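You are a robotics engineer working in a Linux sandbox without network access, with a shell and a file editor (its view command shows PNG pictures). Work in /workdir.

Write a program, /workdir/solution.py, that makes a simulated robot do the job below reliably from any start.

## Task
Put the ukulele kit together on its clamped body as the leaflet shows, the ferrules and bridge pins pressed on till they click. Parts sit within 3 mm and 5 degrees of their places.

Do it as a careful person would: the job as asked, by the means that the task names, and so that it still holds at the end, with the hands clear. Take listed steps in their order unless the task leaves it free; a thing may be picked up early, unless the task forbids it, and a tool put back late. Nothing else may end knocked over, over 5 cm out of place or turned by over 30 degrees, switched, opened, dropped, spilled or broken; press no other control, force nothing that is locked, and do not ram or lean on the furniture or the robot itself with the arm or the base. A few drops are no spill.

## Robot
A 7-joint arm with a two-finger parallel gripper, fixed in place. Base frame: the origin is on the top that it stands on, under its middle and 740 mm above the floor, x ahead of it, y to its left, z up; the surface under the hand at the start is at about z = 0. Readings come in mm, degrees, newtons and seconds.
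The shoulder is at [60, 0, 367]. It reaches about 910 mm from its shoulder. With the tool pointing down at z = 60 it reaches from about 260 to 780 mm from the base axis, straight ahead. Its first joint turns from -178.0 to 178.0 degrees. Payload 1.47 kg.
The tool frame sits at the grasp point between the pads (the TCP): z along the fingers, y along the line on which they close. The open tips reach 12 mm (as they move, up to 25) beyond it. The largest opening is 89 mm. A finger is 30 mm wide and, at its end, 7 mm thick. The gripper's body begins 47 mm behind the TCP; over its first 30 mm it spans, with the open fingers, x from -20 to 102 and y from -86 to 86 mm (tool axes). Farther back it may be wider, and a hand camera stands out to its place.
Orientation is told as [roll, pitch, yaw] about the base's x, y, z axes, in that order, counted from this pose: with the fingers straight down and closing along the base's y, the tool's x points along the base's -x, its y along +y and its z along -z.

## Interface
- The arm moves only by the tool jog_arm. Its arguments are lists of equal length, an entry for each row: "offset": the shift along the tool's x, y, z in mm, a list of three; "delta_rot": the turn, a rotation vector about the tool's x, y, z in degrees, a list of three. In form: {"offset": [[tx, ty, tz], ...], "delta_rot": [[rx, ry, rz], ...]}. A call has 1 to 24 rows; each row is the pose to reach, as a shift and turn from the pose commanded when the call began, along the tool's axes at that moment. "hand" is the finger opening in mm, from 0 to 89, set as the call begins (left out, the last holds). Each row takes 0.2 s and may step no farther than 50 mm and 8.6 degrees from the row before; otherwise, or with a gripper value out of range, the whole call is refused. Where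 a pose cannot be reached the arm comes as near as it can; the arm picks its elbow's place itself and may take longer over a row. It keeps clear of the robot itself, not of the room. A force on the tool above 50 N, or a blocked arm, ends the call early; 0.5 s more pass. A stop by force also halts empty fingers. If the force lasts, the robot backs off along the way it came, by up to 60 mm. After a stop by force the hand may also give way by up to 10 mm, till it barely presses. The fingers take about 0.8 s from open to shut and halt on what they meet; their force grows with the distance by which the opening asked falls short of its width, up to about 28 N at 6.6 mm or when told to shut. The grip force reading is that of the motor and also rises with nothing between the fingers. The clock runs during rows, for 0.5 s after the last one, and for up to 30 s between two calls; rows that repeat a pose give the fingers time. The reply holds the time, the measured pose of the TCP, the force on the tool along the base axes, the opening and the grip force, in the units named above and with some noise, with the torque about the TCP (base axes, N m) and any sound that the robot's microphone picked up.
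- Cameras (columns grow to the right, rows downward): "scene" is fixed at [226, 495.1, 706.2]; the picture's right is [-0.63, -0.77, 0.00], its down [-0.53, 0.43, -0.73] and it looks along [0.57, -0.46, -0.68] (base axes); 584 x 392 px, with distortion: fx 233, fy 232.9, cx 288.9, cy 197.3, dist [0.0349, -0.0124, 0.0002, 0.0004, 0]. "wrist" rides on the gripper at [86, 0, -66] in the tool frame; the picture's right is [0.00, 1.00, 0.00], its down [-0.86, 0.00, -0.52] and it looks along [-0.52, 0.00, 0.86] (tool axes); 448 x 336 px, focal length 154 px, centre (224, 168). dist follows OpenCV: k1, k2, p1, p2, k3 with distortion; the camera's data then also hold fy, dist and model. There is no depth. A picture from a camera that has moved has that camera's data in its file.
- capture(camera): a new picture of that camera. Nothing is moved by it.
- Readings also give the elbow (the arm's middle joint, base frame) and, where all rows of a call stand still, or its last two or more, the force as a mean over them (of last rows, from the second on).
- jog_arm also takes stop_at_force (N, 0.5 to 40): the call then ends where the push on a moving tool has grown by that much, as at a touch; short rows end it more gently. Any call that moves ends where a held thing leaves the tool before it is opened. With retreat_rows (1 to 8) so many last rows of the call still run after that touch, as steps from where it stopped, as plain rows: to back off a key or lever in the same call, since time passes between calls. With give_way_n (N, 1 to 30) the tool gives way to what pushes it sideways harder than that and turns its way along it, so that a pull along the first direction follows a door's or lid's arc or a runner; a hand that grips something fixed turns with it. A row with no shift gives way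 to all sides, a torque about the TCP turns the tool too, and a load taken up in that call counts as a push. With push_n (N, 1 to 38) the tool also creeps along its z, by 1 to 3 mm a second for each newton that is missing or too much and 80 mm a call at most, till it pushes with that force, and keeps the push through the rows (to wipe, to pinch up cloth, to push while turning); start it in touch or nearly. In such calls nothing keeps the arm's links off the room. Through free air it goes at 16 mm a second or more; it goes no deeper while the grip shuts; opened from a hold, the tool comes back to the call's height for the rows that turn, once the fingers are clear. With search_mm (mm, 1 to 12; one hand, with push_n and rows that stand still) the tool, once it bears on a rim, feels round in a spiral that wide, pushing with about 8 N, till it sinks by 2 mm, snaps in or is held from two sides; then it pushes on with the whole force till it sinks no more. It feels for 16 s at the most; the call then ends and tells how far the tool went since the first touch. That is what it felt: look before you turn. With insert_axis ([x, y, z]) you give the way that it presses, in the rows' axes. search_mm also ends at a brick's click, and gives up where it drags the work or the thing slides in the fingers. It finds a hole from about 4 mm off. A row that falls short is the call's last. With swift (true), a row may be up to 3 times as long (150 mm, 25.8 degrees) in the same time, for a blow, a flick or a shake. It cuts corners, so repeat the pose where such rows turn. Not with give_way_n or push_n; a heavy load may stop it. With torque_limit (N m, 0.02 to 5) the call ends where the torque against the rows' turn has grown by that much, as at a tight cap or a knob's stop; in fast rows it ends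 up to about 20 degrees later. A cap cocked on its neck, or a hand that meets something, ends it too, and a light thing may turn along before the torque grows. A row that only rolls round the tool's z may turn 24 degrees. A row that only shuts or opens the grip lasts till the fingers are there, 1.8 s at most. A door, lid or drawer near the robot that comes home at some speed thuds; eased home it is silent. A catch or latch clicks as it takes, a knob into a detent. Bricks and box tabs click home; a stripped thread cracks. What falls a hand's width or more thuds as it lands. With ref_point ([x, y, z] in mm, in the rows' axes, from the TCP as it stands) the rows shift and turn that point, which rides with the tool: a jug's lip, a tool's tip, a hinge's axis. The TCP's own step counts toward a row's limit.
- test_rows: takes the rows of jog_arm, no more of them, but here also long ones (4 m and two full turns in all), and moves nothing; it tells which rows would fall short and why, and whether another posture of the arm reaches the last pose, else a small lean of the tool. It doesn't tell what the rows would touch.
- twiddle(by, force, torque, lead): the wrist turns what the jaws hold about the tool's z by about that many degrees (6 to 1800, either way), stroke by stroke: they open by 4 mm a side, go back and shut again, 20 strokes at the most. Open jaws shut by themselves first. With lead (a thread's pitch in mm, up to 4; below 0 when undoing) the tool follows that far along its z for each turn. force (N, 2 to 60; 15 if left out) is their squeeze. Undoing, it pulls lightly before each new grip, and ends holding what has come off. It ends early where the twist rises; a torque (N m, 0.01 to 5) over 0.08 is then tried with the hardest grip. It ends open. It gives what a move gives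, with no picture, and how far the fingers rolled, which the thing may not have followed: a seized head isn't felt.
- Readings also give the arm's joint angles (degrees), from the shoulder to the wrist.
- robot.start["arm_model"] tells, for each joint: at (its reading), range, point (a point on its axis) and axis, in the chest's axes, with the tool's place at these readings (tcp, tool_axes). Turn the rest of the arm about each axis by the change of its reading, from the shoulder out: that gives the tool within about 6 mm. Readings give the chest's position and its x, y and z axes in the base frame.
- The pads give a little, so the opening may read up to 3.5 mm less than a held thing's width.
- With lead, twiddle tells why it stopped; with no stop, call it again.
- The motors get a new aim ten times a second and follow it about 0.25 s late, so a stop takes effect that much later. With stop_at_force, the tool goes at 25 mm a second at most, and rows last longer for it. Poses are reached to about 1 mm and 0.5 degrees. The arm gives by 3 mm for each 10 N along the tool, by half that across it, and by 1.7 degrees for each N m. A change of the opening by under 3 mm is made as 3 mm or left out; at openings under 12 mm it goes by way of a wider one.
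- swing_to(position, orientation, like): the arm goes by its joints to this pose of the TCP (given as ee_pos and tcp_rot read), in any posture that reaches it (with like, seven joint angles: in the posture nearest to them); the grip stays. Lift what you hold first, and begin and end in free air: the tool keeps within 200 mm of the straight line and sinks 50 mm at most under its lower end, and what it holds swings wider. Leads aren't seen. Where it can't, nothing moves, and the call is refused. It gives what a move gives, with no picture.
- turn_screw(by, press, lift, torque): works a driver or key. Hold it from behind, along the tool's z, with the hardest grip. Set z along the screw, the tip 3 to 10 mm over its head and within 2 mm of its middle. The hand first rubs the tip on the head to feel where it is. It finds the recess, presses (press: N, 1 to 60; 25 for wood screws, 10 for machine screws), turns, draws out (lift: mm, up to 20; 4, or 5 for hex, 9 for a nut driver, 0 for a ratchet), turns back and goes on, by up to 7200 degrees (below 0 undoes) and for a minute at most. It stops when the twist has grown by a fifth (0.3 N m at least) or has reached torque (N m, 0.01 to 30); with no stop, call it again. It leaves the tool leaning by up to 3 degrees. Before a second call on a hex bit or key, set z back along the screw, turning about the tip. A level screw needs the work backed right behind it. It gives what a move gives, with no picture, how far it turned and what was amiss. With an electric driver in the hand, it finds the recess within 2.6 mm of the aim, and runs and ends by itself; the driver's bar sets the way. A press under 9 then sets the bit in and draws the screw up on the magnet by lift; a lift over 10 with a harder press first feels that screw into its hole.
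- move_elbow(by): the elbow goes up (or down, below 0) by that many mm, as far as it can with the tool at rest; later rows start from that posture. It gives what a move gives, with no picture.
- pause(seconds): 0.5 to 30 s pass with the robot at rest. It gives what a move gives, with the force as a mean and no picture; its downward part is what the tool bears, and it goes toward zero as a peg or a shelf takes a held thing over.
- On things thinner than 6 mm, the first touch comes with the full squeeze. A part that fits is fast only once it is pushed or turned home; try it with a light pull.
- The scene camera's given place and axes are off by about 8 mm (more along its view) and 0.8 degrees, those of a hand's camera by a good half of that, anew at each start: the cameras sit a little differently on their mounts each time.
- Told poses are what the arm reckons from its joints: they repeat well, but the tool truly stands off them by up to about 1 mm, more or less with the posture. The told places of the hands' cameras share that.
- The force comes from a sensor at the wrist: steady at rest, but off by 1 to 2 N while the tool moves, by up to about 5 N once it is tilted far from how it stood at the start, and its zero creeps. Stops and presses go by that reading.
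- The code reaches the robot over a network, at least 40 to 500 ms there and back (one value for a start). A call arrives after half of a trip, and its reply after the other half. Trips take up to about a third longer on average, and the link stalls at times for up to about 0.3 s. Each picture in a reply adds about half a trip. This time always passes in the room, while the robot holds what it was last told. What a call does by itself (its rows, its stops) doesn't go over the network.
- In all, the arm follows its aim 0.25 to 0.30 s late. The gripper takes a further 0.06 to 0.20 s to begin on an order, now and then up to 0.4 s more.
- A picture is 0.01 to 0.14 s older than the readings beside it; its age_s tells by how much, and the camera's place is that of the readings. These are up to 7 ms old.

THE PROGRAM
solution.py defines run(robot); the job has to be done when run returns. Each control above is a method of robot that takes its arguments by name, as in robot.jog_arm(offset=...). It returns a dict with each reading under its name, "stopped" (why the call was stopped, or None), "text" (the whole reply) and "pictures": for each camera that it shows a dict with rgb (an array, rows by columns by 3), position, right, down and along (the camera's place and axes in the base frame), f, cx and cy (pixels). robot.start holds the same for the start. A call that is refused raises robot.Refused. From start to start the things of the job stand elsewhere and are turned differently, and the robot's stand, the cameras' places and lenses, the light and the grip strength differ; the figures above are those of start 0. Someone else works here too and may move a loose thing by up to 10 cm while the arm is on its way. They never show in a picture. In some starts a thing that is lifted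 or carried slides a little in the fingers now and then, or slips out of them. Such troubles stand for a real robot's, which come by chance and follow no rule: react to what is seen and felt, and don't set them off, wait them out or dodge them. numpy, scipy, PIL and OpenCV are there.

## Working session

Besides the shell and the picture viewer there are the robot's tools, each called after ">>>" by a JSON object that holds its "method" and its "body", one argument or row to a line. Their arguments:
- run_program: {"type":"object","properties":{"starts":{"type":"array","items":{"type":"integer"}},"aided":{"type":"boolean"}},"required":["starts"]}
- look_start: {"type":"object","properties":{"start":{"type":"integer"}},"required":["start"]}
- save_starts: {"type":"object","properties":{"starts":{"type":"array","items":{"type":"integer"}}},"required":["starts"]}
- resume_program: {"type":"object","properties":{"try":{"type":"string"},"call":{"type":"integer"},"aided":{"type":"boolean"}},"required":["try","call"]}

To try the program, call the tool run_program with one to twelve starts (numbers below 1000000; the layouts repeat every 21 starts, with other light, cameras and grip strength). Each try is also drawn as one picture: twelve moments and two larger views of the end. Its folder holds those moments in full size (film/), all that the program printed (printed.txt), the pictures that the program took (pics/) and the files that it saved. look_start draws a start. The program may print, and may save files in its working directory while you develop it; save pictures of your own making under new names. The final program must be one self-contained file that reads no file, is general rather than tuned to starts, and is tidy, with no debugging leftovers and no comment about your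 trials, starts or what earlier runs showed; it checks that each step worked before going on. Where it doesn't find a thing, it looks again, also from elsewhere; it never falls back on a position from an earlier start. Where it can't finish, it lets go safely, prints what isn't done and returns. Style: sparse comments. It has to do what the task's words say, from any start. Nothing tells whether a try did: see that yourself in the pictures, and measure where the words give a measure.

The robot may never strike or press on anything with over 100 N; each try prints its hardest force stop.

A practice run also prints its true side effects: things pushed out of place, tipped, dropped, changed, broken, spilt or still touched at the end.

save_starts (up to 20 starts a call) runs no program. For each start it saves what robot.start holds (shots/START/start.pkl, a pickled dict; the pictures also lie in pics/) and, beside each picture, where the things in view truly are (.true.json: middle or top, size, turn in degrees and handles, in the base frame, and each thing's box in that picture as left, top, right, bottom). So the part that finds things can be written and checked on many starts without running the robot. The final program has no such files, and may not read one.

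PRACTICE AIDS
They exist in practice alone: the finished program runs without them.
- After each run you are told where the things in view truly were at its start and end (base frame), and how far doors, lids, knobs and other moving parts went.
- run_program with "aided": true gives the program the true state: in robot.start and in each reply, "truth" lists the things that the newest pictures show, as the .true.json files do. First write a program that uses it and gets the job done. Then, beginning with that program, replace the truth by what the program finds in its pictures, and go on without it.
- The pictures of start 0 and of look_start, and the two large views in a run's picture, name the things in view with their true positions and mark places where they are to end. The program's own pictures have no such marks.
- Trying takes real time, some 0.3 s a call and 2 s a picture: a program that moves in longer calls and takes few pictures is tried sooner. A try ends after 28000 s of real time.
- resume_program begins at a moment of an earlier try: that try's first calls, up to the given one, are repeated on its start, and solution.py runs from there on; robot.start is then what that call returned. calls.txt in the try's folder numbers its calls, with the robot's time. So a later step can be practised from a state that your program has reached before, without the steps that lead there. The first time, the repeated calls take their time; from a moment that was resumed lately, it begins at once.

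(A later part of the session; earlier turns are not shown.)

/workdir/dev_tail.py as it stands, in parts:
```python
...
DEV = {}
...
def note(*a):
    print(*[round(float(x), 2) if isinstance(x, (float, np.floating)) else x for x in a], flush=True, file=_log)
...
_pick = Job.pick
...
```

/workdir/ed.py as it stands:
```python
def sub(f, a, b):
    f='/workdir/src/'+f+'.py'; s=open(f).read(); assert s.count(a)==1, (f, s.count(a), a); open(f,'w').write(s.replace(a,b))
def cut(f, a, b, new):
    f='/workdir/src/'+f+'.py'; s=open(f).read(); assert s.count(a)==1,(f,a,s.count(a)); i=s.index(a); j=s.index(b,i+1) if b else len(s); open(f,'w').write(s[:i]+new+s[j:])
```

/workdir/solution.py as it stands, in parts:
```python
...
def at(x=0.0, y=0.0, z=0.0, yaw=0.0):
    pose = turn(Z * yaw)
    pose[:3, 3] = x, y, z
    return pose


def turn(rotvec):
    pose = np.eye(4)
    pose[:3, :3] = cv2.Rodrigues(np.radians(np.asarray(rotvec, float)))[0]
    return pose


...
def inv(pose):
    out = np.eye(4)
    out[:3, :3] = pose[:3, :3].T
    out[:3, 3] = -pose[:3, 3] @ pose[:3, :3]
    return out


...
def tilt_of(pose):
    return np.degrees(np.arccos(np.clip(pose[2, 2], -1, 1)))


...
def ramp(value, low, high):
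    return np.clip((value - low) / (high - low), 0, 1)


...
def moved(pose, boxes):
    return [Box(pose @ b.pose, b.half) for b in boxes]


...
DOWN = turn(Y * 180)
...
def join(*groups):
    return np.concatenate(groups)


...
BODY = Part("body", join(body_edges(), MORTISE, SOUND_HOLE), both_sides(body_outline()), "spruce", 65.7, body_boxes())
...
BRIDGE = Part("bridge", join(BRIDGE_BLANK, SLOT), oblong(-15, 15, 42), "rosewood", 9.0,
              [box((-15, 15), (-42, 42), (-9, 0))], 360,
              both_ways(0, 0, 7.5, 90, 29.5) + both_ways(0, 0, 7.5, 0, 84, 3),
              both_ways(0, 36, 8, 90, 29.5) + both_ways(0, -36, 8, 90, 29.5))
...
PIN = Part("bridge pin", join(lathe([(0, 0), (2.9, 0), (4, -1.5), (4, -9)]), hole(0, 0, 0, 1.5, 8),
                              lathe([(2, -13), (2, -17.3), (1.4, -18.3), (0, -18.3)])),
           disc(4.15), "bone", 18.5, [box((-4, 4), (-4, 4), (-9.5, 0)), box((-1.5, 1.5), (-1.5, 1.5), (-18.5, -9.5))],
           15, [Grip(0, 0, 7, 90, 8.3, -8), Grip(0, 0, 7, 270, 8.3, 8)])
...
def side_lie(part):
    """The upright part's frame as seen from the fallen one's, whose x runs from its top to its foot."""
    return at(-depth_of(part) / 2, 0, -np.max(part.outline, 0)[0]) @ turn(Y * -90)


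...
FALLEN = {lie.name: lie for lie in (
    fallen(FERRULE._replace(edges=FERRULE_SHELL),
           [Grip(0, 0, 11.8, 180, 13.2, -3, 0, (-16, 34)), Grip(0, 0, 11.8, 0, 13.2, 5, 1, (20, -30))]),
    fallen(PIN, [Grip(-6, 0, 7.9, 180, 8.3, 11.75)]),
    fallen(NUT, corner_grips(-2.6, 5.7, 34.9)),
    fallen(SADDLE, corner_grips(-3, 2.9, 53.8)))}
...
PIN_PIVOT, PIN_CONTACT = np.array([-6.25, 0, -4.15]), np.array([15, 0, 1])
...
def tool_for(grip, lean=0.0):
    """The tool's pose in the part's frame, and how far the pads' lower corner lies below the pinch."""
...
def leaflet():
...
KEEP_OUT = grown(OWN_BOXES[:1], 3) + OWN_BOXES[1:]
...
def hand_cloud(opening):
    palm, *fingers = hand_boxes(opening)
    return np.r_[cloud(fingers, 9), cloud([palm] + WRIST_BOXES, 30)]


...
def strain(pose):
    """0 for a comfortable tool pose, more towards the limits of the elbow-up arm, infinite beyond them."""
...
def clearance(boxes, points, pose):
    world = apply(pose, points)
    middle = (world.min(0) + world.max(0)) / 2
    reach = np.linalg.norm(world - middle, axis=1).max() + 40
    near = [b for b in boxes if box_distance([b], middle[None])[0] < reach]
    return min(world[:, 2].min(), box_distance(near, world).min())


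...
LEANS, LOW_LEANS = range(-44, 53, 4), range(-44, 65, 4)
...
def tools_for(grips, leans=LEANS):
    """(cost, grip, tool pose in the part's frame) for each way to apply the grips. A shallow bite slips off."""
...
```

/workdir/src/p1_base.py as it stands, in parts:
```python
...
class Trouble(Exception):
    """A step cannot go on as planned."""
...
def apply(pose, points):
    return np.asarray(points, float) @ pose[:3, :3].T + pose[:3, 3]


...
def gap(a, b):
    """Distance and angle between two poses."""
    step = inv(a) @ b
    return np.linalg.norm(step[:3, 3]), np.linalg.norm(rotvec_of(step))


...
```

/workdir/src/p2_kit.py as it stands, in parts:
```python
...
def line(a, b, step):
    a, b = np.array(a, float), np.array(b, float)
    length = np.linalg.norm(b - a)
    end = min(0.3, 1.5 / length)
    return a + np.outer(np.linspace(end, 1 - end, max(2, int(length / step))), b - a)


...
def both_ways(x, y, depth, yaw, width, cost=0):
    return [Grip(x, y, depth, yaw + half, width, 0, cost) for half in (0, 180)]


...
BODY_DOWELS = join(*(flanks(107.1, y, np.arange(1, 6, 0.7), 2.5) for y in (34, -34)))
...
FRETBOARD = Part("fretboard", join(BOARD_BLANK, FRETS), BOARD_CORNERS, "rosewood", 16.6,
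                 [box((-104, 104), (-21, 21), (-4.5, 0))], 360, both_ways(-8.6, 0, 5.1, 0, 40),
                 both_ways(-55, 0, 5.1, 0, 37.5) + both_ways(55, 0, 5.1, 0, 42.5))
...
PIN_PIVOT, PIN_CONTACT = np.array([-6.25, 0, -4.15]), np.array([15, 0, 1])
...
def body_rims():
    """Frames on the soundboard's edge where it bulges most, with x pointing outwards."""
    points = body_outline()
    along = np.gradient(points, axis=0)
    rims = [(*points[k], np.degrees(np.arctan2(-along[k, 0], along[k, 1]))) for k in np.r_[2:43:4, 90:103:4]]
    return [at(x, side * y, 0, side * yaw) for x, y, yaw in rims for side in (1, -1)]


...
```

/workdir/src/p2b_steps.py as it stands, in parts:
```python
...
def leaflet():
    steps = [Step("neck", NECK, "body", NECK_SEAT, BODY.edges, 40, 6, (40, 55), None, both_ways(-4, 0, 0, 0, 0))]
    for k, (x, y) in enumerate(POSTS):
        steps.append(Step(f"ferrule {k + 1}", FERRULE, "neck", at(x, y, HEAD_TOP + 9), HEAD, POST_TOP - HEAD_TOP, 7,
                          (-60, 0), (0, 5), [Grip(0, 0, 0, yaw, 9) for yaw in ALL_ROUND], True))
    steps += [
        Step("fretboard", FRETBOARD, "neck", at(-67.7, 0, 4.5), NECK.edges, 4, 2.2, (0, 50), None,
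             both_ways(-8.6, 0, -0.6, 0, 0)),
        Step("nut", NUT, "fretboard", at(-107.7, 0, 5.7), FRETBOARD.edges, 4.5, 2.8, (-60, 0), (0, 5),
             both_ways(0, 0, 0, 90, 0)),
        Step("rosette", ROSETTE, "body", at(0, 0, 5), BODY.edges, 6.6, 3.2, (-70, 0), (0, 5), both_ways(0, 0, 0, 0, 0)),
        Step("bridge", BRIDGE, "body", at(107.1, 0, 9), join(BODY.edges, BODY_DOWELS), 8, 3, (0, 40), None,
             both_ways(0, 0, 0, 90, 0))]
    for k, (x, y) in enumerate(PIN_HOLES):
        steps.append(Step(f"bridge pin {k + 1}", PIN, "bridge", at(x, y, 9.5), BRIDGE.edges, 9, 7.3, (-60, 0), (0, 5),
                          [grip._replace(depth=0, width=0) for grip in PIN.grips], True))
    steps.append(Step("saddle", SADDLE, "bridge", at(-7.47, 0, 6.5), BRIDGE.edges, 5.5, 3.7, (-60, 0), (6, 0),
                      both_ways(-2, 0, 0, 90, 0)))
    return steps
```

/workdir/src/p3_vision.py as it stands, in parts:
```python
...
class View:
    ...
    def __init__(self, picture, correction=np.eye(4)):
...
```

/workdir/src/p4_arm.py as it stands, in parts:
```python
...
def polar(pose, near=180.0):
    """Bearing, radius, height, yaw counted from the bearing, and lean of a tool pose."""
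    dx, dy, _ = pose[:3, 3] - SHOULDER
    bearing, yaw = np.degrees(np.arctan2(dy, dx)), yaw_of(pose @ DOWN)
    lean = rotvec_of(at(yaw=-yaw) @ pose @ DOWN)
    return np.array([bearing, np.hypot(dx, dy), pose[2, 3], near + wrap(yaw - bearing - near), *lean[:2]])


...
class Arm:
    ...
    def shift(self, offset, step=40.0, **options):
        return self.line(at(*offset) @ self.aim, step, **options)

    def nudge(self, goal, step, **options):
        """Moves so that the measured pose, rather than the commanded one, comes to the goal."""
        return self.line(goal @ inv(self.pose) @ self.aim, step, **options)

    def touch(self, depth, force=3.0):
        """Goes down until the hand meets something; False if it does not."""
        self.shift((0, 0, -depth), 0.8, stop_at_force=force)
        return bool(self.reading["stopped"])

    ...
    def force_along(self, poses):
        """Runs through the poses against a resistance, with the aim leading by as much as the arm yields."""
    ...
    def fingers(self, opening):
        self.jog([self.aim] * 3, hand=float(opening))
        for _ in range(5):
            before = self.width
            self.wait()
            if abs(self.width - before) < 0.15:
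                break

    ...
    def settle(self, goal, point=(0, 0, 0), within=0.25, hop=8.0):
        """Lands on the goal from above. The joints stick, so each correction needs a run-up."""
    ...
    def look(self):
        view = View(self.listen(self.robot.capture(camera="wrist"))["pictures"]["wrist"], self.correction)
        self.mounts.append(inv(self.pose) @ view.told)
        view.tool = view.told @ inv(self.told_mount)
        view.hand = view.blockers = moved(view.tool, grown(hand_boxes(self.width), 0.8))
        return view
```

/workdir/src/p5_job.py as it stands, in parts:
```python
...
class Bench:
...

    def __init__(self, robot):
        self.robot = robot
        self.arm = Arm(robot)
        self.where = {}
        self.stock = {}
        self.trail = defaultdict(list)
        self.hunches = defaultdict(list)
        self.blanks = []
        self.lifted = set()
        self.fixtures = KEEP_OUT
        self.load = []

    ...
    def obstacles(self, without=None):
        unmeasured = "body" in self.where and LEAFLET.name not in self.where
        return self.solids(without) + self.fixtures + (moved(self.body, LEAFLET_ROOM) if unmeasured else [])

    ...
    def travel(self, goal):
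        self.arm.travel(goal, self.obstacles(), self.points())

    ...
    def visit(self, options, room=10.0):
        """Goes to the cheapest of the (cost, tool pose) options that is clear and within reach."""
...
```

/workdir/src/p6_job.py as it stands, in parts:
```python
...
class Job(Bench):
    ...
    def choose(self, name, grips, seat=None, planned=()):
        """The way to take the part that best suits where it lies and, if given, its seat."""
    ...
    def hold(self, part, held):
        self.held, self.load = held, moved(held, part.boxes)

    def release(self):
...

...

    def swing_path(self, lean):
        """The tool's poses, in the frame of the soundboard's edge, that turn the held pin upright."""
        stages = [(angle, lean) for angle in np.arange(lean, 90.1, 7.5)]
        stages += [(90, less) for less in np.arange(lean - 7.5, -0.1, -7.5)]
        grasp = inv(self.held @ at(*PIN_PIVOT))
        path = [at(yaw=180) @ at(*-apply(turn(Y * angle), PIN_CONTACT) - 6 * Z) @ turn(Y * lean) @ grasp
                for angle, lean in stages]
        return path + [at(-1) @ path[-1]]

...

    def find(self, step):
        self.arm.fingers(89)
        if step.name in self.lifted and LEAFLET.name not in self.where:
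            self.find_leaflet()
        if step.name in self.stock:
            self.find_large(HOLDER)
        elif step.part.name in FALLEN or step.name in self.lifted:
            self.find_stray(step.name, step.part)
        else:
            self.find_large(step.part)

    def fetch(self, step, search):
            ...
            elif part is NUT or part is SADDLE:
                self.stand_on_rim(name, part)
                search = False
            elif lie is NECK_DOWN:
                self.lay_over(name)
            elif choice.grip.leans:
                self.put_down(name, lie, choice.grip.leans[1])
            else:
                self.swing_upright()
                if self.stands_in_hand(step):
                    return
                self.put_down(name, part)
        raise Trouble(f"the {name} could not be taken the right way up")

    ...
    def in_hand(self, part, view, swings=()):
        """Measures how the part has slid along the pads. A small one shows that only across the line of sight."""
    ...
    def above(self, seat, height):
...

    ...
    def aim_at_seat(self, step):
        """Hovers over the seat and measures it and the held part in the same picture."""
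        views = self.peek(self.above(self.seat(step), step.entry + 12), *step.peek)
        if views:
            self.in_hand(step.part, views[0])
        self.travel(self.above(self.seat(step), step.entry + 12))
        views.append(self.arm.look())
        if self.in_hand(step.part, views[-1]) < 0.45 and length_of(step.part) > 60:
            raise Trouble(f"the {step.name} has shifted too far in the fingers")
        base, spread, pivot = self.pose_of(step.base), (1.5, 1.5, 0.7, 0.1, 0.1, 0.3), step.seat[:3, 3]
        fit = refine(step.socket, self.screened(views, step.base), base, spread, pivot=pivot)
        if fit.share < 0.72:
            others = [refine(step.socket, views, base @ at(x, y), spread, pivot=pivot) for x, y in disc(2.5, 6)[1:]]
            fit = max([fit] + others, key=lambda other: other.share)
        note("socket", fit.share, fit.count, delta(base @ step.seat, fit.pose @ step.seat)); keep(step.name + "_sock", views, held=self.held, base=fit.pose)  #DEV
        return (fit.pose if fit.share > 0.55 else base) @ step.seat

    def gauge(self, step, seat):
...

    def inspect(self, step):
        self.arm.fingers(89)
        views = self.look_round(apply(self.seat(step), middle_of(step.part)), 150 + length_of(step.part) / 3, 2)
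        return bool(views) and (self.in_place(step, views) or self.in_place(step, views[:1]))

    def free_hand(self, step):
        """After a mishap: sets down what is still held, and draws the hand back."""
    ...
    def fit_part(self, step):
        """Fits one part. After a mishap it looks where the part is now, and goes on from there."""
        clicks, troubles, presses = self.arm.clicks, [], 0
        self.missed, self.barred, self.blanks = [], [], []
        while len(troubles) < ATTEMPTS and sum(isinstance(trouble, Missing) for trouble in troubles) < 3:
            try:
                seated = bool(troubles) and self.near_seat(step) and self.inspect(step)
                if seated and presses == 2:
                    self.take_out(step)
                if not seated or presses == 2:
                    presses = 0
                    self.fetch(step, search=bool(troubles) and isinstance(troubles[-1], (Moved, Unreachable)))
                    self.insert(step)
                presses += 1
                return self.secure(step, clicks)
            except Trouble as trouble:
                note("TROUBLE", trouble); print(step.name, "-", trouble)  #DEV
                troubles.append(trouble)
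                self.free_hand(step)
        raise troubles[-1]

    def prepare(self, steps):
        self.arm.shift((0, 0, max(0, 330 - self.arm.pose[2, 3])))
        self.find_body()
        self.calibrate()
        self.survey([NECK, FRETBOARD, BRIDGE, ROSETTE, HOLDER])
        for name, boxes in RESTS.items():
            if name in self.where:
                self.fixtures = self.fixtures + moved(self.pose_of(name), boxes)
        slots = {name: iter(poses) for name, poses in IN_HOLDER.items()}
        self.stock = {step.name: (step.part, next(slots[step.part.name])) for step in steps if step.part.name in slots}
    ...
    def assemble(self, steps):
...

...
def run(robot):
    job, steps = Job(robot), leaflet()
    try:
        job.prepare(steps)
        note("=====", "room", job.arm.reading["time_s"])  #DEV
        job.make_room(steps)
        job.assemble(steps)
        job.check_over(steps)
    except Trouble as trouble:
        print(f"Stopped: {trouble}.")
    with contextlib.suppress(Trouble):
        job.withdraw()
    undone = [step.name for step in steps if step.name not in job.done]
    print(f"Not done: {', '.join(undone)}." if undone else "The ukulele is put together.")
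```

```bash
cd /workdir && python3 - <<'E'
import glob,re,collections,numpy as np
sh=collections.defaultdict(list); jigs=set()
for f in glob.glob('runs/0[34]*/log.txt'):
    step=None
    for l in open(f):
        if '=====' in l: step=re.sub(r'[\d.]+','',l.split('=====')[1]).strip()
        if l.strip().startswith('socket'):
            sh[step].append((float(l.split()[1]),f.split('/')[1]))
        if l.strip().startswith('calibrated'):
            n=re.findall(r'-?\d+\.?\d*',l)
            jigs.add((round(float(n[-4])/10)*10,round(float(n[-3])/10)*10,round(float(n[-1])/5)*5))
for k,v in sh.items():
    v.sort(); print(k,len(v),[(round(a,2),b) for a,b in v[:4]], np.median([a for a,b in v]))
print(sorted(jigs))
E
grep -n "class .*Trouble\|class Trouble" -A2 src/*.py | cut -c1-140; cat src/dev_tail.py | head -60
```

```text
neck 88 [(0.93, '031_start26'), (0.94, '035_start110'), (0.95, '031_start21'), (0.95, '034_start93')] 1.0
fretboard 65 [(0.79, '035_start106'), (0.82, '032_start72'), (0.82, '032_start78'), (0.82, '032_start81')] 0.88
ferrule 189 [(0.77, '035_start108'), (0.77, '045_start121'), (0.77, '045_start123'), (0.78, '035_start106')] 0.86
nut 53 [(0.78, '032_start82'), (0.8, '040_start15'), (0.8, '045_start113'), (0.81, '035_start106')] 0.89
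rosette 63 [(0.79, '045_start115'), (0.8, '032_start86'), (0.81, '032_start72'), (0.81, '032_start72')] 0.99
bridge 64 [(0.9, '040_start17'), (0.92, '031_start34'), (0.94, '035_start109'), (0.94, '035_start99')] 0.99
bridge pin 172 [(0.75, '032_start78'), (0.81, '035_start111'), (0.82, '032_start78'), (0.82, '035_start106')] 0.92
saddle 48 [(0.78, '035_start106'), (0.81, '032_start82'), (0.82, '032_start78'), (0.82, '035_start111')] 0.92
[(230, -160, -135), (280, -400, -90), (280, -350, -90), (280, 50, -90), (280, 150, -90), (300, -90, -135), (330, -160, 135), (350, -280, -180), (350, -280, 180)]
src/p1_base.py:21:class Trouble(Exception):
src/p1_base.py-22-    """A step cannot go on as planned."""
src/p1_base.py-23-
--
src/p1_base.py:25:class Dropped(Trouble):
src/p1_base.py-26-    """The held part has left the fingers."""
src/p1_base.py-27-
--
src/p1_base.py:29:class Moved(Trouble):
src/p1_base.py-30-    """A thing is not where it was believed to be."""
src/p1_base.py-31-
--
src/p1_base.py:33:class Missing(Trouble):
src/p1_base.py-34-    """A search has found nothing."""
src/p1_base.py-35-
--
src/p1_base.py:37:class Unreachable(Trouble):
src/p1_base.py-38-    """The arm finds no way to a pose."""
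src/p1_base.py-39-cat: src/dev_tail.py: No such file or directory
```

```bash
cd /workdir && cat > t18.py <<'E'
import numpy as np, solution as S
from solution import *
np.set_printoptions(linewidth=200, precision=1, suppress=True)
steps={s.name:s for s in leaflet()}
lie=FALLEN['bridge pin']; grip=lie.grips[0]
print([(round(c,1),round(tilt_of(t@DOWN))) for c,g,t in tools_for([grip],LOW_LEANS)])
for bx,by,yaw in [(230,-163,-135),(331,-161,135),(303,-93,-135),(280,48,-90),(348,-280,180),(280,148,-90),(280,-401,-90),(280,-352,-90)]:
    body=at(bx,by,BODY.lies_at,yaw)
    bridge=body@steps['bridge'].seat
    print('body',bx,by,yaw)
    for k in (1,2,3,4):
        boxes=moved(body,BODY.boxes)+moved(bridge,BRIDGE.boxes)+KEEP_OUT
        for j in range(1,k): boxes+=moved(bridge@steps[f'bridge pin {j}'].seat,PIN.boxes)
        seat=bridge@steps[f'bridge pin {k}'].seat
        out=[]
        for rest in (0,7.5,15,22.5,30,37.5):
            tool,over=tool_for(grip,0)
            pivot=inv(tool)@at(*PIN_PIVOT)
            held=pivot@turn(Y*(90-rest))@at(*-PIN_PIVOT)@side_lie(PIN)
            hand=hand_cloud(8.3+8)
            row=[]
            for y in range(0,360,15):
                t=at(z=3)@seat@inv(held@at(yaw=y))
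                cl=clearance(boxes,hand,t)
                row.append((min(strain(t),20)+30*ramp(cl,2.5,1),y,cl))
            c,y,cl=min(row); out.append(f'{c:4.1f}@{y:3d}/{cl:3.1f}')
        print('  ',k,'  '.join(out))
E
python3 t18.py; ls *.py *.sh | tr '\n' ' '; cat build.sh; cat dev_tail.py
```

```text
[(np.float64(1.3), 8), (np.float64(0.7), 4), (np.float64(0.0), 0), (np.float64(0.7), 4), (np.float64(1.3), 8), (np.float64(2.0), 12), (np.float64(2.7), 16), (np.float64(3.3), 20), (np.float64(4.0), 24), (np.float64(4.7), 28), (np.float64(5.3), 32), (np.float64(6.0), 36), (np.float64(6.7), 40), (np.float64(7.3), 44), (np.float64(8.0), 48), (np.float64(8.7), 52), (np.float64(9.3), 56), (np.float64(10.0), 60), (np.float64(10.7), 64)]
body 230 -163 -135
   1  0.0@  0/5.6   0.0@  0/5.1   0.0@ 15/4.8   0.0@ 45/4.5   1.0@180/4.3   2.3@ 30/4.2
   2  0.0@ 90/4.1   0.0@ 90/4.1   0.3@225/2.6   1.9@240/2.8   3.4@255/4.3   3.8@255/4.2
   3  0.0@ 90/4.1   0.0@ 90/4.2   0.3@225/2.6   2.0@240/2.8   3.4@255/4.3   3.8@255/4.2
   4  0.0@ 90/4.2   0.0@ 90/4.1   0.3@225/2.6   2.0@240/2.8   3.4@255/4.3   3.8@255/4.2
body 331 -161 135
   1 20.0@  0/5.6   0.8@210/5.1   0.2@240/4.8   0.8@255/4.5   2.1@ 60/4.3   3.5@240/4.2
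   2 20.0@ 90/4.1  20.0@ 90/4.1   0.1@240/3.4   0.6@255/4.5   2.2@255/4.3   3.4@ 75/3.5
   3  0.0@285/5.4   0.0@ 90/4.1   0.0@240/3.4   0.5@255/4.5   2.0@255/4.3   3.3@ 75/3.5
   4  0.0@255/5.4   0.0@ 90/4.1   0.0@240/3.4   0.3@255/4.5   1.9@255/4.3   3.3@ 75/3.5
body 303 -93 -135
   1  0.0@  0/5.6   0.0@  0/5.1   0.0@  0/4.8   0.0@ 30/4.5   1.3@ 30/4.3   2.5@  0/4.2
   2  0.0@ 90/4.2   0.0@ 90/4.1   1.7@225/2.6   3.5@240/2.8   4.9@255/4.3   5.0@255/4.2
   3  0.0@ 90/4.2   2.0@240/3.7   1.8@225/2.6   3.6@240/2.8   4.9@255/4.3   5.1@255/4.2
   4  0.0@ 90/4.2   2.0@240/3.7   1.8@225/2.6   3.7@240/2.8   4.9@255/4.3   5.1@255/4.2
body 280 48 -90
   1  0.0@  0/5.6   0.0@  0/5.1   0.0@ 15/4.8   0.0@ 45/4.5   1.4@ 45/4.3   2.7@ 15/4.2
   2  0.0@ 90/4.1   0.7@240/3.7   0.8@225/2.6   2.6@240/2.8   4.0@255/4.3   4.3@255/4.2
   3  0.0@ 90/4.1   0.7@240/3.7   0.8@225/2.6   2.7@240/2.8   4.1@255/4.3   4.4@255/4.2
   4  0.0@ 90/4.1   0.6@240/3.7   0.8@225/2.6   2.7@240/2.8   4.1@255/4.3   4.4@255/4.2
body 348 -280 180
   1  0.0@  0/5.6   0.0@  0/5.1   0.0@  0/4.8   0.0@  0/4.5   0.2@  0/4.3   1.3@135/4.2
   2  0.0@ 90/4.2   0.0@ 90/4.2   0.0@ 90/4.2   1.1@300/2.8   2.3@105/2.5   2.8@285/4.2
   3  0.0@ 90/4.2   0.0@ 90/4.2   0.0@315/2.6   1.1@300/2.8   2.4@105/2.5   2.9@285/4.2
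   4  0.0@ 90/4.2   0.0@ 90/4.2   0.0@315/2.6   1.1@300/2.8   2.5@285/4.3   2.9@285/4.2
body 280 148 -90
   1  0.0@  0/5.6   0.0@  0/5.1   0.0@  0/4.8   0.0@ 15/4.5   1.5@ 15/4.3   2.8@345/4.2
   2  0.0@ 90/4.1   1.4@300/3.7   1.3@315/2.6   3.2@300/2.8   4.5@285/4.3   4.8@285/4.2
   3  0.0@ 90/4.1   1.4@300/3.7   1.4@315/2.6   3.2@300/2.8   4.6@285/4.3   4.8@285/4.2
   4 20.0@ 90/4.1   1.3@300/3.7   1.4@315/2.6   3.3@300/2.8   4.6@285/4.3   4.9@285/4.2
body 280 -401 -90
   1  0.0@ 30/5.6   0.0@ 30/5.1   0.0@ 45/4.8   0.0@ 45/4.5   0.0@ 45/4.3   0.0@ 60/4.2
   2  0.0@ 90/4.1   0.0@ 90/4.1   0.0@ 90/4.1   0.0@ 90/4.2   0.0@ 90/4.3   0.0@ 75/3.5
   3  0.0@ 90/4.1   0.0@ 90/4.1   0.0@ 90/4.1   0.0@ 90/4.2   0.0@ 90/4.3   0.0@ 75/3.5
   4  0.0@ 90/4.1   0.0@ 90/4.1   0.0@ 90/4.1   0.0@ 90/4.2   0.0@ 90/4.3   0.0@ 75/3.5
body 280 -352 -90
   1  0.0@ 30/5.6   0.0@ 30/5.1   0.0@ 45/4.8   0.0@ 45/4.5   0.0@ 60/4.3   0.0@ 60/4.2
   2  0.0@ 90/4.1   0.0@ 90/4.1   0.0@ 90/4.1   0.0@ 90/4.2   0.0@ 90/4.3   0.0@ 75/3.5
   3  0.0@ 90/4.1   0.0@ 90/4.1   0.0@ 90/4.1   0.0@ 90/4.2   0.0@ 90/4.3   0.0@ 75/3.5
   4  0.0@ 90/4.1   0.0@ 90/4.1   0.0@ 90/4.1   0.0@ 90/4.2   0.0@ 90/4.3   0.0@ 75/3.5
ba.py build.sh chk.py dev_survey.py dev_tail.py e1.py ed.py exp1.py exp2.py exp3.py exp4.py exp5.py exp6.py exp7.py exp8.py exp9.py f1.py f2.py f3.py final_candidate_1.py kin.py lg.sh lib0.py lib1.py meas.py mont.py off.py ol.py sc.py solution.py t1.py t10.py t11.py t12.py t13.py t14.py t15.py t16.py t17.py t18.py t19.py t2.py t20.py t21.py t3.py t4.py t5.py t6.py t7.py t8.py t9.py t_hand.py t_lathe.py vis.py cd /workdir
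FILES="src/p1_base.py src/p2_kit.py src/p2b_steps.py src/p3_vision.py src/p4_arm.py src/p5_job.py src/p6_job.py"
if [ "$1" = final ]; then cat $FILES | grep -v '#DEV' > solution.py
else cat $FILES dev_tail.py > solution.py; echo "ONLY = [${1}]" >> solution.py; echo "${2}" >> solution.py; fi
python3 -m py_compile solution.py && wc -l solution.py


import pickle, time
np.set_printoptions(suppress=True, precision=2, linewidth=220, floatmode="fixed")
_kept = [0]
DEV = {}
_log = open('log.txt', 'w')
def note(*a):
    print(*[round(float(x), 2) if isinstance(x, (float, np.floating)) else x for x in a], flush=True, file=_log)
def delta(a, b):
    d = inv(a) @ b
    return np.r_[d[:3, 3], rotvec_of(d)]
def keep(name, views, **more):
    out = []
    for v in views:
        d = {k: x for k, x in v.__dict__.items() if k not in ("light", "rgb", "blockers", "hand", "tones")}
        d["rgb"] = v.rgb.astype(np.uint8); d["blockers"] = [tuple(b) for b in v.blockers]; d["hand"] = [tuple(b) for b in v.hand]
        out.append(d)
    _kept[0] += 1
    pickle.dump(dict(views=out, **more), open(f"k{_kept[0]:03d}_{name.replace(' ', '')}.pkl", "wb"))
def truth_in_hand(arm, held):
    t = _last.get("truth") or []
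    if isinstance(t, dict): t = t.get("things", t)
    p = (arm.pose @ held)[:3, 3]
    near = [x for x in t if np.linalg.norm(np.array(x.get("centre", (0, 0, 0))) - p) < 25]
    return [(x["name"], apply(inv(arm.pose), x["centre"]), x.get("tilt"), x.get("foot_top_z")) for x in near], held[:3, 3]
_last = {}
_listen = Arm.listen
def _l(self, reading):
    if reading.get("pictures"): _last.update(reading)
    return _listen(self, reading)
Arm.listen = _l
DROPS = {}
_rng = np.random.default_rng(int(time.time() * 1000) % 100000)
_pick = Job.pick
def _p(self, name, choice):
    part = self.thing(name)[0]
    _pick(self, name, choice)
    force_drop(self, name, part, DROPS.pop(name, None))
def force_drop(self, name, part, mode):
    arm = self.arm
    if mode == "tumble":
        grid = apply(self.body, [(x, y, -60) for x in range(-450, 401, 20) for y in range(-150, 100, 20)])
        rad = np.hypot(*(grid - SHOULDER)[:, :2].T)
        k = np.argmax(np.where(abs(rad - 450) < 130, box_distance(self.obstacles(), grid), -1))
        tilt = turn(X * 30) if part is NUT else turn(Y * 32)
        self.visit([(0, at(*grid[k][:2], 95, yaw) @ tilt @ DOWN) for yaw in range(0, 360, 20)], 5)
    elif mode == "carry":
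        goal = at(z=40) @ self.seat([s for s in leaflet() if s.name == name][0]) @ inv(self.held)
        rows = arcs(arm.route(goal, self.obstacles(), self.points()))
        k = int(_rng.uniform(0, 0.9) * len(rows))
        for p in DEV.get("drop at", []):
            d = [np.linalg.norm(r[:3, 3] - p) for r in rows]
            if min(d) < 6: k = int(np.argmin(d))
        arm.jog(rows[:k + 1])
    if mode:
        note("DEV drop", mode, arm.pose[:3, 3])
        arm.grasp = None; arm.fingers(min(89, arm.width + 6)); arm.grasp = 200; arm.wait()
Job.pick = _p
def truth_near(p):
    t = _last.get("truth") or []
    return [(x["name"], x["centre"], x.get("yaw"), x.get("tilt")) for x in t if np.linalg.norm(np.array(x.get("centre", (0, 0, 0))) - p) < 32 and x["name"][:4] in ("bras", "brid", "bone")]
def truth_neck(seat):
    t = _last.get("truth") or []
    return [(x["centre"], x.get("yaw")) for x in t if x["name"] == "ukulele neck"]
_fit = Job.fit_part
def _f(self, step):
    if not DEV.get("go on"): return _fit(self, step)
    if step.base not in self.where or step.base in DEV.setdefault("failed", []):
        DEV["failed"].append(step.name); return
    try: _fit(self, step)
    except Trouble as t:
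        print("FAILED", step.name, t); note("FAILED", step.name, t); DEV["failed"].append(step.name)
Job.fit_part = _f
```

```bash
cd /workdir && cp -r src src_old9 && cat > e1.py <<'E'
from ed import *
sub('p1_base', '''class Missing(Trouble):''', '''class Unseated(Trouble):
    """The part that is to take the held one has left its seat."""


class Missing(Trouble):''')
sub('p2b_steps', '''join(BODY.edges, BODY_DOWELS), 8, 3, (0, 40), None,
             both_ways(0, 0, 0, 90, 0))]''', '''join(BODY.edges, BODY_DOWELS), 8, 3, (0, 40), None,
             both_ways(-6, 0, 0, 90, 0))]''')
sub('p6_job', '''    def __init__(self, robot):
        super().__init__(robot)
        self.done = set()''', '''    def __init__(self, robot, steps):
        super().__init__(robot)
        self.steps = {step.name: step for step in steps}
        self.done = set()''')
sub('p6_job', '''    job, steps = Job(robot), leaflet()
''', '''    steps = leaflet()
    job = Job(robot, steps)
''')
cut('p6_job', '    def swing_path(self, lean):', '    def find(self, step):', '''    def swing_path(self, lean, rest):
        """The tool's poses, in the frame of the soundboard's edge, that turn the held pin upright."""
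        stages = [(angle, lean) for angle in np.arange(lean, 90.1, 7.5)]
        stages += [(90, less) for less in np.arange(lean - 7.5, rest - 0.1, -7.5)]
        grasp = inv(self.held @ at(*PIN_PIVOT))
        path = [at(yaw=180) @ at(*-apply(turn(Y * angle), PIN_CONTACT) - 6 * Z) @ turn(Y * lean) @ grasp
                for angle, lean in stages]
        return path + [at(-1) @ path[-1]]

    def swung(self, angle):
        """How the fallen pin is held once it has turned that far between the pads."""
        return self.held @ at(*PIN_PIVOT) @ turn(Y * angle) @ at(*-PIN_PIVOT) @ side_lie(PIN)

    def best_yaw(self, step, held):
        """(cost, yaw) for the way to seat a pin so held. A finger that rubs the next pin would lift the bridge."""
        boxes, hand = self.obstacles(), hand_cloud(self.arm.width + 8)
        tools = {yaw: at(z=3) @ self.seat(step) @ inv(held @ at(yaw=yaw)) for yaw in range(0, 360, 15)}
        return min((min(strain(tool), 20) + 30 * ramp(clearance(boxes, hand, tool), 3, 1), yaw)
                   for yaw, tool in tools.items())

    def swing_upright(self, step):
        """Bears the held pin against the side of the clamped body, so that it turns between the pads."""
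        arm, others, points = self.arm, self.obstacles("body"), self.points()
        _, rest = min((rest / 15 + max(self.best_yaw(step, self.swung(90 - rest + doubt))[0] for doubt in (-4, 4)), rest)
                      for rest in (0, 15, 22.5))
        for lean in (45, 37.5, 30):
            path = self.swing_path(lean, rest)
            hover = at(2.5, 0, 14) @ path[0]
            rims = [(max(strain(rim @ pose) for pose in path[::3]), rim) for rim in self.body @ np.array(body_rims())]
            if self.visit([(cost, rim @ hover) for cost, rim in rims if cost < np.inf
                           and all(clearance(others, points, rim @ pose) > 5 for pose in path[::3])], 3):
                break
        else:
            raise Trouble("there is no room to turn the pin upright")
        rim = arm.aim @ inv(hover)
        arm.settle(rim @ hover, hop=5)
        arm.nudge(rim @ at(2.5) @ path[0], 2)
        note("fold", lean, rest, polar(arm.pose).round(), arm.reading["joint angles"], arm.force, rim[:3, 0])  #DEV
        arm.force_along([rim @ pose for pose in path])
        self.pinch = apply(self.held, PIN_PIVOT)
        self.hold(PIN, self.swung(90 - rest))
        arm.line(rim @ at(5) @ path[-1], 2)
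        arm.shift((0, 0, 22), 4)
        arm.shift(-9 * rim[:3, 0])

    def stands_in_hand(self, step):
        """Whether the swung pin has come upright. If so, reckons its yaw so that the hand has room at its seat."""
        before = self.held
        if self.in_hand(step.part, self.arm.look(), np.arange(-90, 26, 5)) < 0.55 or gap(before, self.held)[1] > 28:
            return False
        note("yaw", self.best_yaw(step, self.held), tilt_of(self.held @ DOWN))  #DEV
        self.hold(step.part, self.held @ at(yaw=self.best_yaw(step, self.held)[1]))
        return True

''')
sub('p6_job', '''                self.swing_upright()
''', '''                self.swing_upright(step)
''')
sub('p6_job', '''        return (fit.pose if fit.share > 0.55 else base) @ step.seat
''', '''        if fit.share < 0.65 and step.base in (FRETBOARD.name, BRIDGE.name):
            if not self.inspect(self.steps[step.base]):
                raise Unseated(f"the {step.base} has left its place")
            self.travel(self.above(self.seat(step), step.entry + 12))
        return fit.pose @ step.seat if fit.share > 0.55 else self.seat(step)
''')
sub('p6_job', '''    def inspect(self, step):
        self.arm.fingers(89)
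''', '''    def inspect(self, step):
        if self.held is None:
            self.arm.fingers(89)
''')
sub('p6_job', '''                self.free_hand(step)
        raise troubles[-1]
''', '''                self.free_hand(step)
                if isinstance(trouble, Unseated):
                    self.refit(self.steps[step.base])
        raise troubles[-1]

    def refit(self, step):
        """Puts a part back in its seat, together with the pins that have clicked into it."""
        riders = {name: self.where.pop(name) for name in self.done if self.steps[name].base == step.name}
        self.done.remove(step.name)
        self.assemble([step])
        self.where.update(riders)
''')
E
python3 e1.py && cat >> dev_tail.py <<'E'
_fit2 = Job.fit_part
def _f2(self, step):
    _fit2(self, step)
    if DEV.get("unseat") == step.name:
        DEV.pop("unseat")
        arm, name = self.arm, step.base
        kept, trail = dict(self.where), list(self.trail[name])
        for n in list(self.where):
            if n.startswith("bridge pin"): self.where.pop(n)
        _pick(self, name, self.choose(name, BRIDGE.grips))
        seat = kept[name][1]
        goal = at(z=14) @ seat @ at(0, 34) @ at(yaw=DEV.get("turn", 8)) @ at(DEV.get("off", 0), -34) @ inv(self.held)
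        arm.line(goal, 4); arm.touch(16); self.release(); arm.shift((0, 0, 30))
        note("DEV unseated")
        self.where, self.trail[name] = kept, trail
Job.fit_part = _f2
E
sh build.sh final; python3 chk.py; sh build.sh '"bridge","bridge pin 1","bridge pin 2","bridge pin 3","bridge pin 4","saddle"' 'DROPS.update({"bridge pin 2":"tumble","bridge pin 4":"tumble"}); DEV["unseat"]="bridge pin 2"; DEV["off"]=float(_rng.choice([0,4])); ATTEMPTS=4; DEV["short"]=1'; cat lg.sh
```

```text
2316 solution.py
unused []
attrs unread set()
long [1927] False False False
2456 solution.py
# usage: lg.sh run_start [awk step regex]
sed 's/np.float64//g; s/array//g; s/  */ /g; s/\[ /[/g; s/-0\.00/0/g; s/0\.00/0/g' /workdir/runs/$1/log.txt | cut -c1-${W:-170} | awk -v r="${2:-.}" '/=====/{p=($0~r)} p'
```

>>> {"method": "run_program", "body": {
  "starts": [11,2,0,14,32,5],
  "aided": false
}}

```text
start 11: the program ran to its end; ended at 1965 s after 1108 calls; force stops 0; side effects: none; picture: runs/047_start11/film.png
truly, at the start (base frame, mm): ukulele neck middle [465.0, -474.0, 31.0], turned 133.0 degrees; fretboard middle [531.0, -153.0, 15.0], turned 128.0 degrees; bridge middle [688.0, -286.0, 5.0], turned -99.0 degrees; carved rosette middle [727.0, -451.0, 6.0], turned 117.0 degrees; bone nut middle [180.0, 68.0, 18.0], turned -137.0 degrees; bone saddle middle [152.0, 42.0, 19.0], turned -137.0 degrees; bridge pin middle [304.0, 157.0, 14.0], turned 133.0 degrees; bridge pin middle [277.0, 186.0, 14.0], turned 133.0 degrees; bridge pin middle [278.0, 132.0, 14.0], turned 133.0 degrees; parts holder middle [222.0, 107.0, 8.0], turned 133.0 degrees
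truly, at the end (base frame, mm): ukulele neck middle [465.0, -474.0, 31.0], turned 133.0 degrees; fretboard middle [531.0, -153.0, 15.0], turned 128.0 degrees; bridge middle [256.0, -85.0, 71.0], turned 135.0 degrees; carved rosette middle [727.0, -451.0, 6.0], turned 117.0 degrees; bone nut middle [180.0, 68.0, 18.0], turned -137.0 degrees; bone saddle middle [261.0, -91.0, 76.0], turned 135.0 degrees; brass ferrule middle [249.0, 105.0, 18.0], turned 133.0 degrees; bridge pin middle [266.0, -66.0, 75.0], turned 60.0 degrees; brass ferrule middle [222.0, 134.0, 18.0], turned 133.0 degrees; brass ferrule middle [223.0, 81.0, 18.0], turned 133.0 degrees; brass ferrule middle [195.0, 110.0, 18.0], turned 133.0 degrees; parts holder middle [222.0, 107.0, 8.0], turned 133.0 degrees; leaflet middle [200.0, -485.0, 133.0], turned 138.0 degrees
bridge pin 2 - it slipped out of the fingers
bridge pin 3 - the bridge has left its place
bridge pin 4 - it slipped out of the fingers
saddle - it slipped out of the fingers
Not done: neck, ferrule 1, ferrule 2, ferrule 3, ferrule 4, fretboard, nut, rosette.

start 2: the program ran to its end; ended at 1437 s after 906 calls; force stops 0; side effects: none; picture: runs/047_start2/film.png
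truly, at the start (base frame, mm): ukulele neck middle [398.0, 499.0, 31.0], turned -89.0 degrees; fretboard middle [105.0, 344.0, 15.0], turned -72.0 degrees; bridge middle [112.0, 544.0, 5.0], turned 1.0 degrees; carved rosette middle [184.0, 528.0, 6.0], turned -69.0 degrees; bone nut middle [421.0, -79.0, 18.0], turned 14.0 degrees; bone saddle middle [458.0, -70.0, 19.0], turned 14.0 degrees; bridge pin middle [268.0, -96.0, 14.0], turned -76.0 degrees; brass ferrule middle [342.0, -78.0, 18.0], turned -76.0 degrees; brass ferrule middle [352.0, -116.0, 18.0], turned -76.0 degrees; bridge pin middle [303.0, -87.0, 14.0], turned -76.0 degrees; brass ferrule middle [377.0, -69.0, 18.0], turned -76.0 degrees; bridge pin middle [313.0, -126.0, 14.0], turned -76.0 degrees; brass ferrule middle [387.0, -108.0, 18.0], turned -76.0 degrees; leaflet middle [585.0, 309.0, 133.0], turned -94.0 degrees; neck rest middle [398.0, 496.0, 14.0], turned -89.0 degrees
truly, at the end (base frame, mm): ukulele neck middle [398.0, 499.0, 31.0], turned -89.0 degrees; fretboard middle [105.0, 344.0, 15.0], turned -72.0 degrees; bridge middle [280.0, 41.0, 71.0], turned -90.0 degrees; carved rosette middle [184.0, 528.0, 6.0], turned -69.0 degrees; bone nut middle [421.0, -79.0, 18.0], turned 14.0 degrees; bone saddle middle [280.0, 49.0, 76.0], turned -90.0 degrees; brass ferrule middle [342.0, -78.0, 18.0], turned -76.0 degrees; brass ferrule middle [352.0, -117.0, 18.0], turned -76.0 degrees; brass ferrule middle [377.0, -69.0, 18.0], turned -76.0 degrees; brass ferrule middle [387.0, -108.0, 18.0], turned -76.0 degrees; parts holder middle [365.0, -93.0, 8.0], turned -76.0 degrees; leaflet middle [585.0, 309.0, 133.0], turned -94.0 degrees
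bridge pin 2 - it slipped out of the fingers
bridge pin 2 - there is no room to set the bridge pin 2 down
bridge pin 3 - the bridge has left its place
bridge pin 4 - it slipped out of the fingers
Not done: neck, ferrule 1, ferrule 2, ferrule 3, ferrule 4, fretboard, nut, rosette.

start 0: the program ran to its end; ended at 1477 s after 921 calls; force stops 0; side effects: none; picture: runs/047_start0/film.png
truly, at the start (base frame, mm): ukulele neck middle [593.0, 31.0, 31.0], turned -135.0 degrees; fretboard middle [272.0, 150.0, 15.0], turned -111.0 degrees; bridge middle [432.0, 358.0, 5.0], turned -69.0 degrees; carved rosette middle [611.0, 213.0, 6.0], turned -114.0 degrees; bone nut middle [224.0, -408.0, 18.0], turned -59.0 degrees; bone saddle middle [244.0, -441.0, 19.0], turned -59.0 degrees; parts holder middle [194.0, -359.0, 8.0], turned -149.0 degrees; mug middle [233.0, -643.0, 48.0], turned -45.0 degrees
truly, at the end (base frame, mm): ukulele neck middle [593.0, 31.0, 31.0], turned -135.0 degrees; fretboard middle [272.0, 150.0, 15.0], turned -111.0 degrees; bridge middle [227.0, -169.0, 71.0], turned -135.0 degrees; carved rosette middle [611.0, 213.0, 6.0], turned -114.0 degrees; bone nut middle [224.0, -408.0, 18.0], turned -58.0 degrees; bone saddle middle [244.0, -441.0, 19.0], turned -58.0 degrees; brass ferrule middle [201.0, -333.0, 18.0], turned -148.0 degrees; brass ferrule middle [167.0, -354.0, 18.0], turned -148.0 degrees; brass ferrule middle [220.0, -364.0, 18.0], turned -148.0 degrees; brass ferrule middle [186.0, -385.0, 18.0], turned -148.0 degrees; leaflet middle [582.0, -236.0, 133.0], turned -130.0 degrees
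bridge pin 2 - it slipped out of the fingers
bridge pin 2 - the bridge pin 2 is not where it was
bridge pin 2 - a move was refused: row 1 steps farther than a row can; nothing moved
bridge pin 3 - the bridge has left its place
bridge pin 4 - it slipped out of the fingers
bridge pin 4 - it slipped out of the fingers
bridge pin 4 - the bridge pin 4 is not held as it should be
bridge pin 4 - it slipped out of the fingers
Stopped: it slipped out of the fingers.
Not done: neck, ferrule 1, ferrule 2, ferrule 3, ferrule 4, fretboard, nut, rosette, bridge pin 4, saddle.

start 14: the program ran to its end; ended at 1783 s after 1128 calls; force stops 0; side effects: none; picture: runs/047_start14/film.png
truly, at the start (base frame, mm): ukulele neck middle [376.0, 31.0, 31.0], turned -91.0 degrees; fretboard middle [140.0, -222.0, 15.0], turned -92.0 degrees; bridge middle [201.0, 14.0, 5.0], turned 1.0 degrees; carved rosette middle [217.0, 125.0, 6.0], turned -117.0 degrees; bone nut middle [282.0, -621.0, 18.0], turned 38.0 degrees; bone saddle middle [312.0, -598.0, 19.0], turned 38.0 degrees; brass ferrule middle [210.0, -651.0, 18.0], turned -52.0 degrees; brass ferrule middle [234.0, -683.0, 18.0], turned -52.0 degrees; brass ferrule middle [238.0, -629.0, 18.0], turned -52.0 degrees; brass ferrule middle [263.0, -661.0, 18.0], turned -52.0 degrees; parts holder middle [236.0, -656.0, 8.0], turned -52.0 degrees
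truly, at the end (base frame, mm): ukulele neck middle [376.0, 31.0, 31.0], turned -91.0 degrees; fretboard middle [140.0, -222.0, 15.0], turned -92.0 degrees; bridge middle [280.0, -459.0, 71.0], turned -90.0 degrees; carved rosette middle [217.0, 125.0, 6.0], turned -117.0 degrees; bone nut middle [282.0, -622.0, 18.0], turned 37.0 degrees; bone saddle middle [280.0, -451.0, 76.0], turned -90.0 degrees; brass ferrule middle [210.0, -652.0, 18.0], turned -53.0 degrees; brass ferrule middle [234.0, -684.0, 18.0], turned -53.0 degrees; brass ferrule middle [238.0, -631.0, 18.0], turned -53.0 degrees; brass ferrule middle [262.0, -662.0, 18.0], turned -53.0 degrees; parts holder middle [236.0, -657.0, 8.0], turned -53.0 degrees; leaflet middle [580.0, -194.0, 133.0], turned -95.0 degrees
bridge pin 2 - it slipped out of the fingers
bridge pin 3 - the bridge has left its place
bridge pin 4 - it slipped out of the fingers
Not done: neck, ferrule 1, ferrule 2, ferrule 3, ferrule 4, fretboard, nut, rosette.

start 32: the program ran to its end; ended at 1212 s after 736 calls; force stops 0; side effects: none; picture: runs/047_start32/film.png
truly, at the start (base frame, mm): ukulele neck middle [465.0, -474.0, 31.0], turned 133.0 degrees; fretboard middle [531.0, -153.0, 15.0], turned 128.0 degrees; bridge middle [688.0, -286.0, 5.0], turned -99.0 degrees; carved rosette middle [727.0, -451.0, 6.0], turned 117.0 degrees; bone nut middle [180.0, 68.0, 18.0], turned -137.0 degrees; bone saddle middle [152.0, 42.0, 19.0], turned -137.0 degrees; brass ferrule middle [249.0, 105.0, 18.0], turned 133.0 degrees; bridge pin middle [277.0, 186.0, 14.0], turned 133.0 degrees; bridge pin middle [251.0, 161.0, 14.0], turned 133.0 degrees; fretboard rest middle [532.0, -154.0, 6.0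], turned 128.0 degrees; parts holder middle [222.0, 107.0, 8.0], turned 133.0 degrees
truly, at the end (base frame, mm): ukulele neck middle [465.0, -474.0, 31.0], turned 133.0 degrees; fretboard middle [531.0, -153.0, 15.0], turned 128.0 degrees; bridge middle [255.0, -86.0, 71.0], turned 135.0 degrees; carved rosette middle [727.0, -451.0, 6.0], turned 117.0 degrees; bone nut middle [180.0, 68.0, 18.0], turned -137.0 degrees; bone saddle middle [260.0, -91.0, 76.0], turned 135.0 degrees; brass ferrule middle [249.0, 105.0, 18.0], turned 133.0 degrees; brass ferrule middle [222.0, 134.0, 18.0], turned 133.0 degrees; brass ferrule middle [223.0, 80.0, 18.0], turned 133.0 degrees; brass ferrule middle [195.0, 110.0, 18.0], turned 133.0 degrees; parts holder middle [222.0, 107.0, 8.0], turned 133.0 degrees; fretboard rest middle [532.0, -154.0, 6.0], turned 128.0 degrees; leaflet middle [200.0, -485.0, 133.0], turned 138.0 degrees
bridge pin 2 - it slipped out of the fingers
bridge pin 3 - the bridge has left its place
bridge pin 4 - it slipped out of the fingers
Not done: neck, ferrule 1, ferrule 2, ferrule 3, ferrule 4, fretboard, nut, rosette.

start 5: the program ran to its end; ended at 1263 s after 806 calls; force stops 0; side effects: none; picture: runs/047_start5/film.png
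truly, at the start (base frame, mm): ukulele neck middle [646.0, -381.0, 31.0], turned 178.0 degrees; fretboard middle [472.0, -101.0, 15.0], turned 172.0 degrees; bridge middle [718.0, -85.0, 5.0], turned -53.0 degrees; carved rosette middle [670.0, -182.0, 6.0], turned -151.0 degrees; bone nut middle [69.0, -389.0, 18.0], turned -89.0 degrees; bone saddle middle [70.0, -427.0, 19.0], turned -89.0 degrees; brass ferrule middle [89.0, -313.0, 18.0], turned -179.0 degrees; brass ferrule middle [89.0, -349.0, 18.0], turned -179.0 degrees; brass ferrule middle [49.0, -349.0, 18.0], turned -179.0 degrees; fretboard rest middle [473.0, -101.0, 6.0], turned 172.0 degrees
truly, at the end (base frame, mm): ukulele neck middle [646.0, -381.0, 31.0], turned 178.0 degrees; fretboard middle [472.0, -101.0, 15.0], turned 172.0 degrees; bridge middle [241.0, -280.0, 71.0], turned -180.0 degrees; carved rosette middle [670.0, -182.0, 6.0], turned -151.0 degrees; bone nut middle [69.0, -389.0, 18.0], turned -89.0 degrees; bone saddle middle [249.0, -280.0, 76.0], turned -180.0 degrees; brass ferrule middle [88.0, -313.0, 18.0], turned -179.0 degrees; brass ferrule middle [49.0, -313.0, 18.0], turned -179.0 degrees; brass ferrule middle [89.0, -349.0, 18.0], turned -179.0 degrees; brass ferrule middle [49.0, -349.0, 18.0], turned -179.0 degrees; parts holder middle [69.0, -331.0, 8.0], turned -179.0 degrees; fretboard rest middle [473.0, -101.0, 6.0], turned 172.0 degrees; leaflet middle [490.0, -561.0, 133.0], turned 178.0 degrees
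bridge pin 2 - it slipped out of the fingers
bridge pin 3 - the bridge has left its place
bridge pin 4 - it slipped out of the fingers
Not done: neck, ferrule 1, ferrule 2, ferrule 3, ferrule 4, fretboard, nut, rosette.
```

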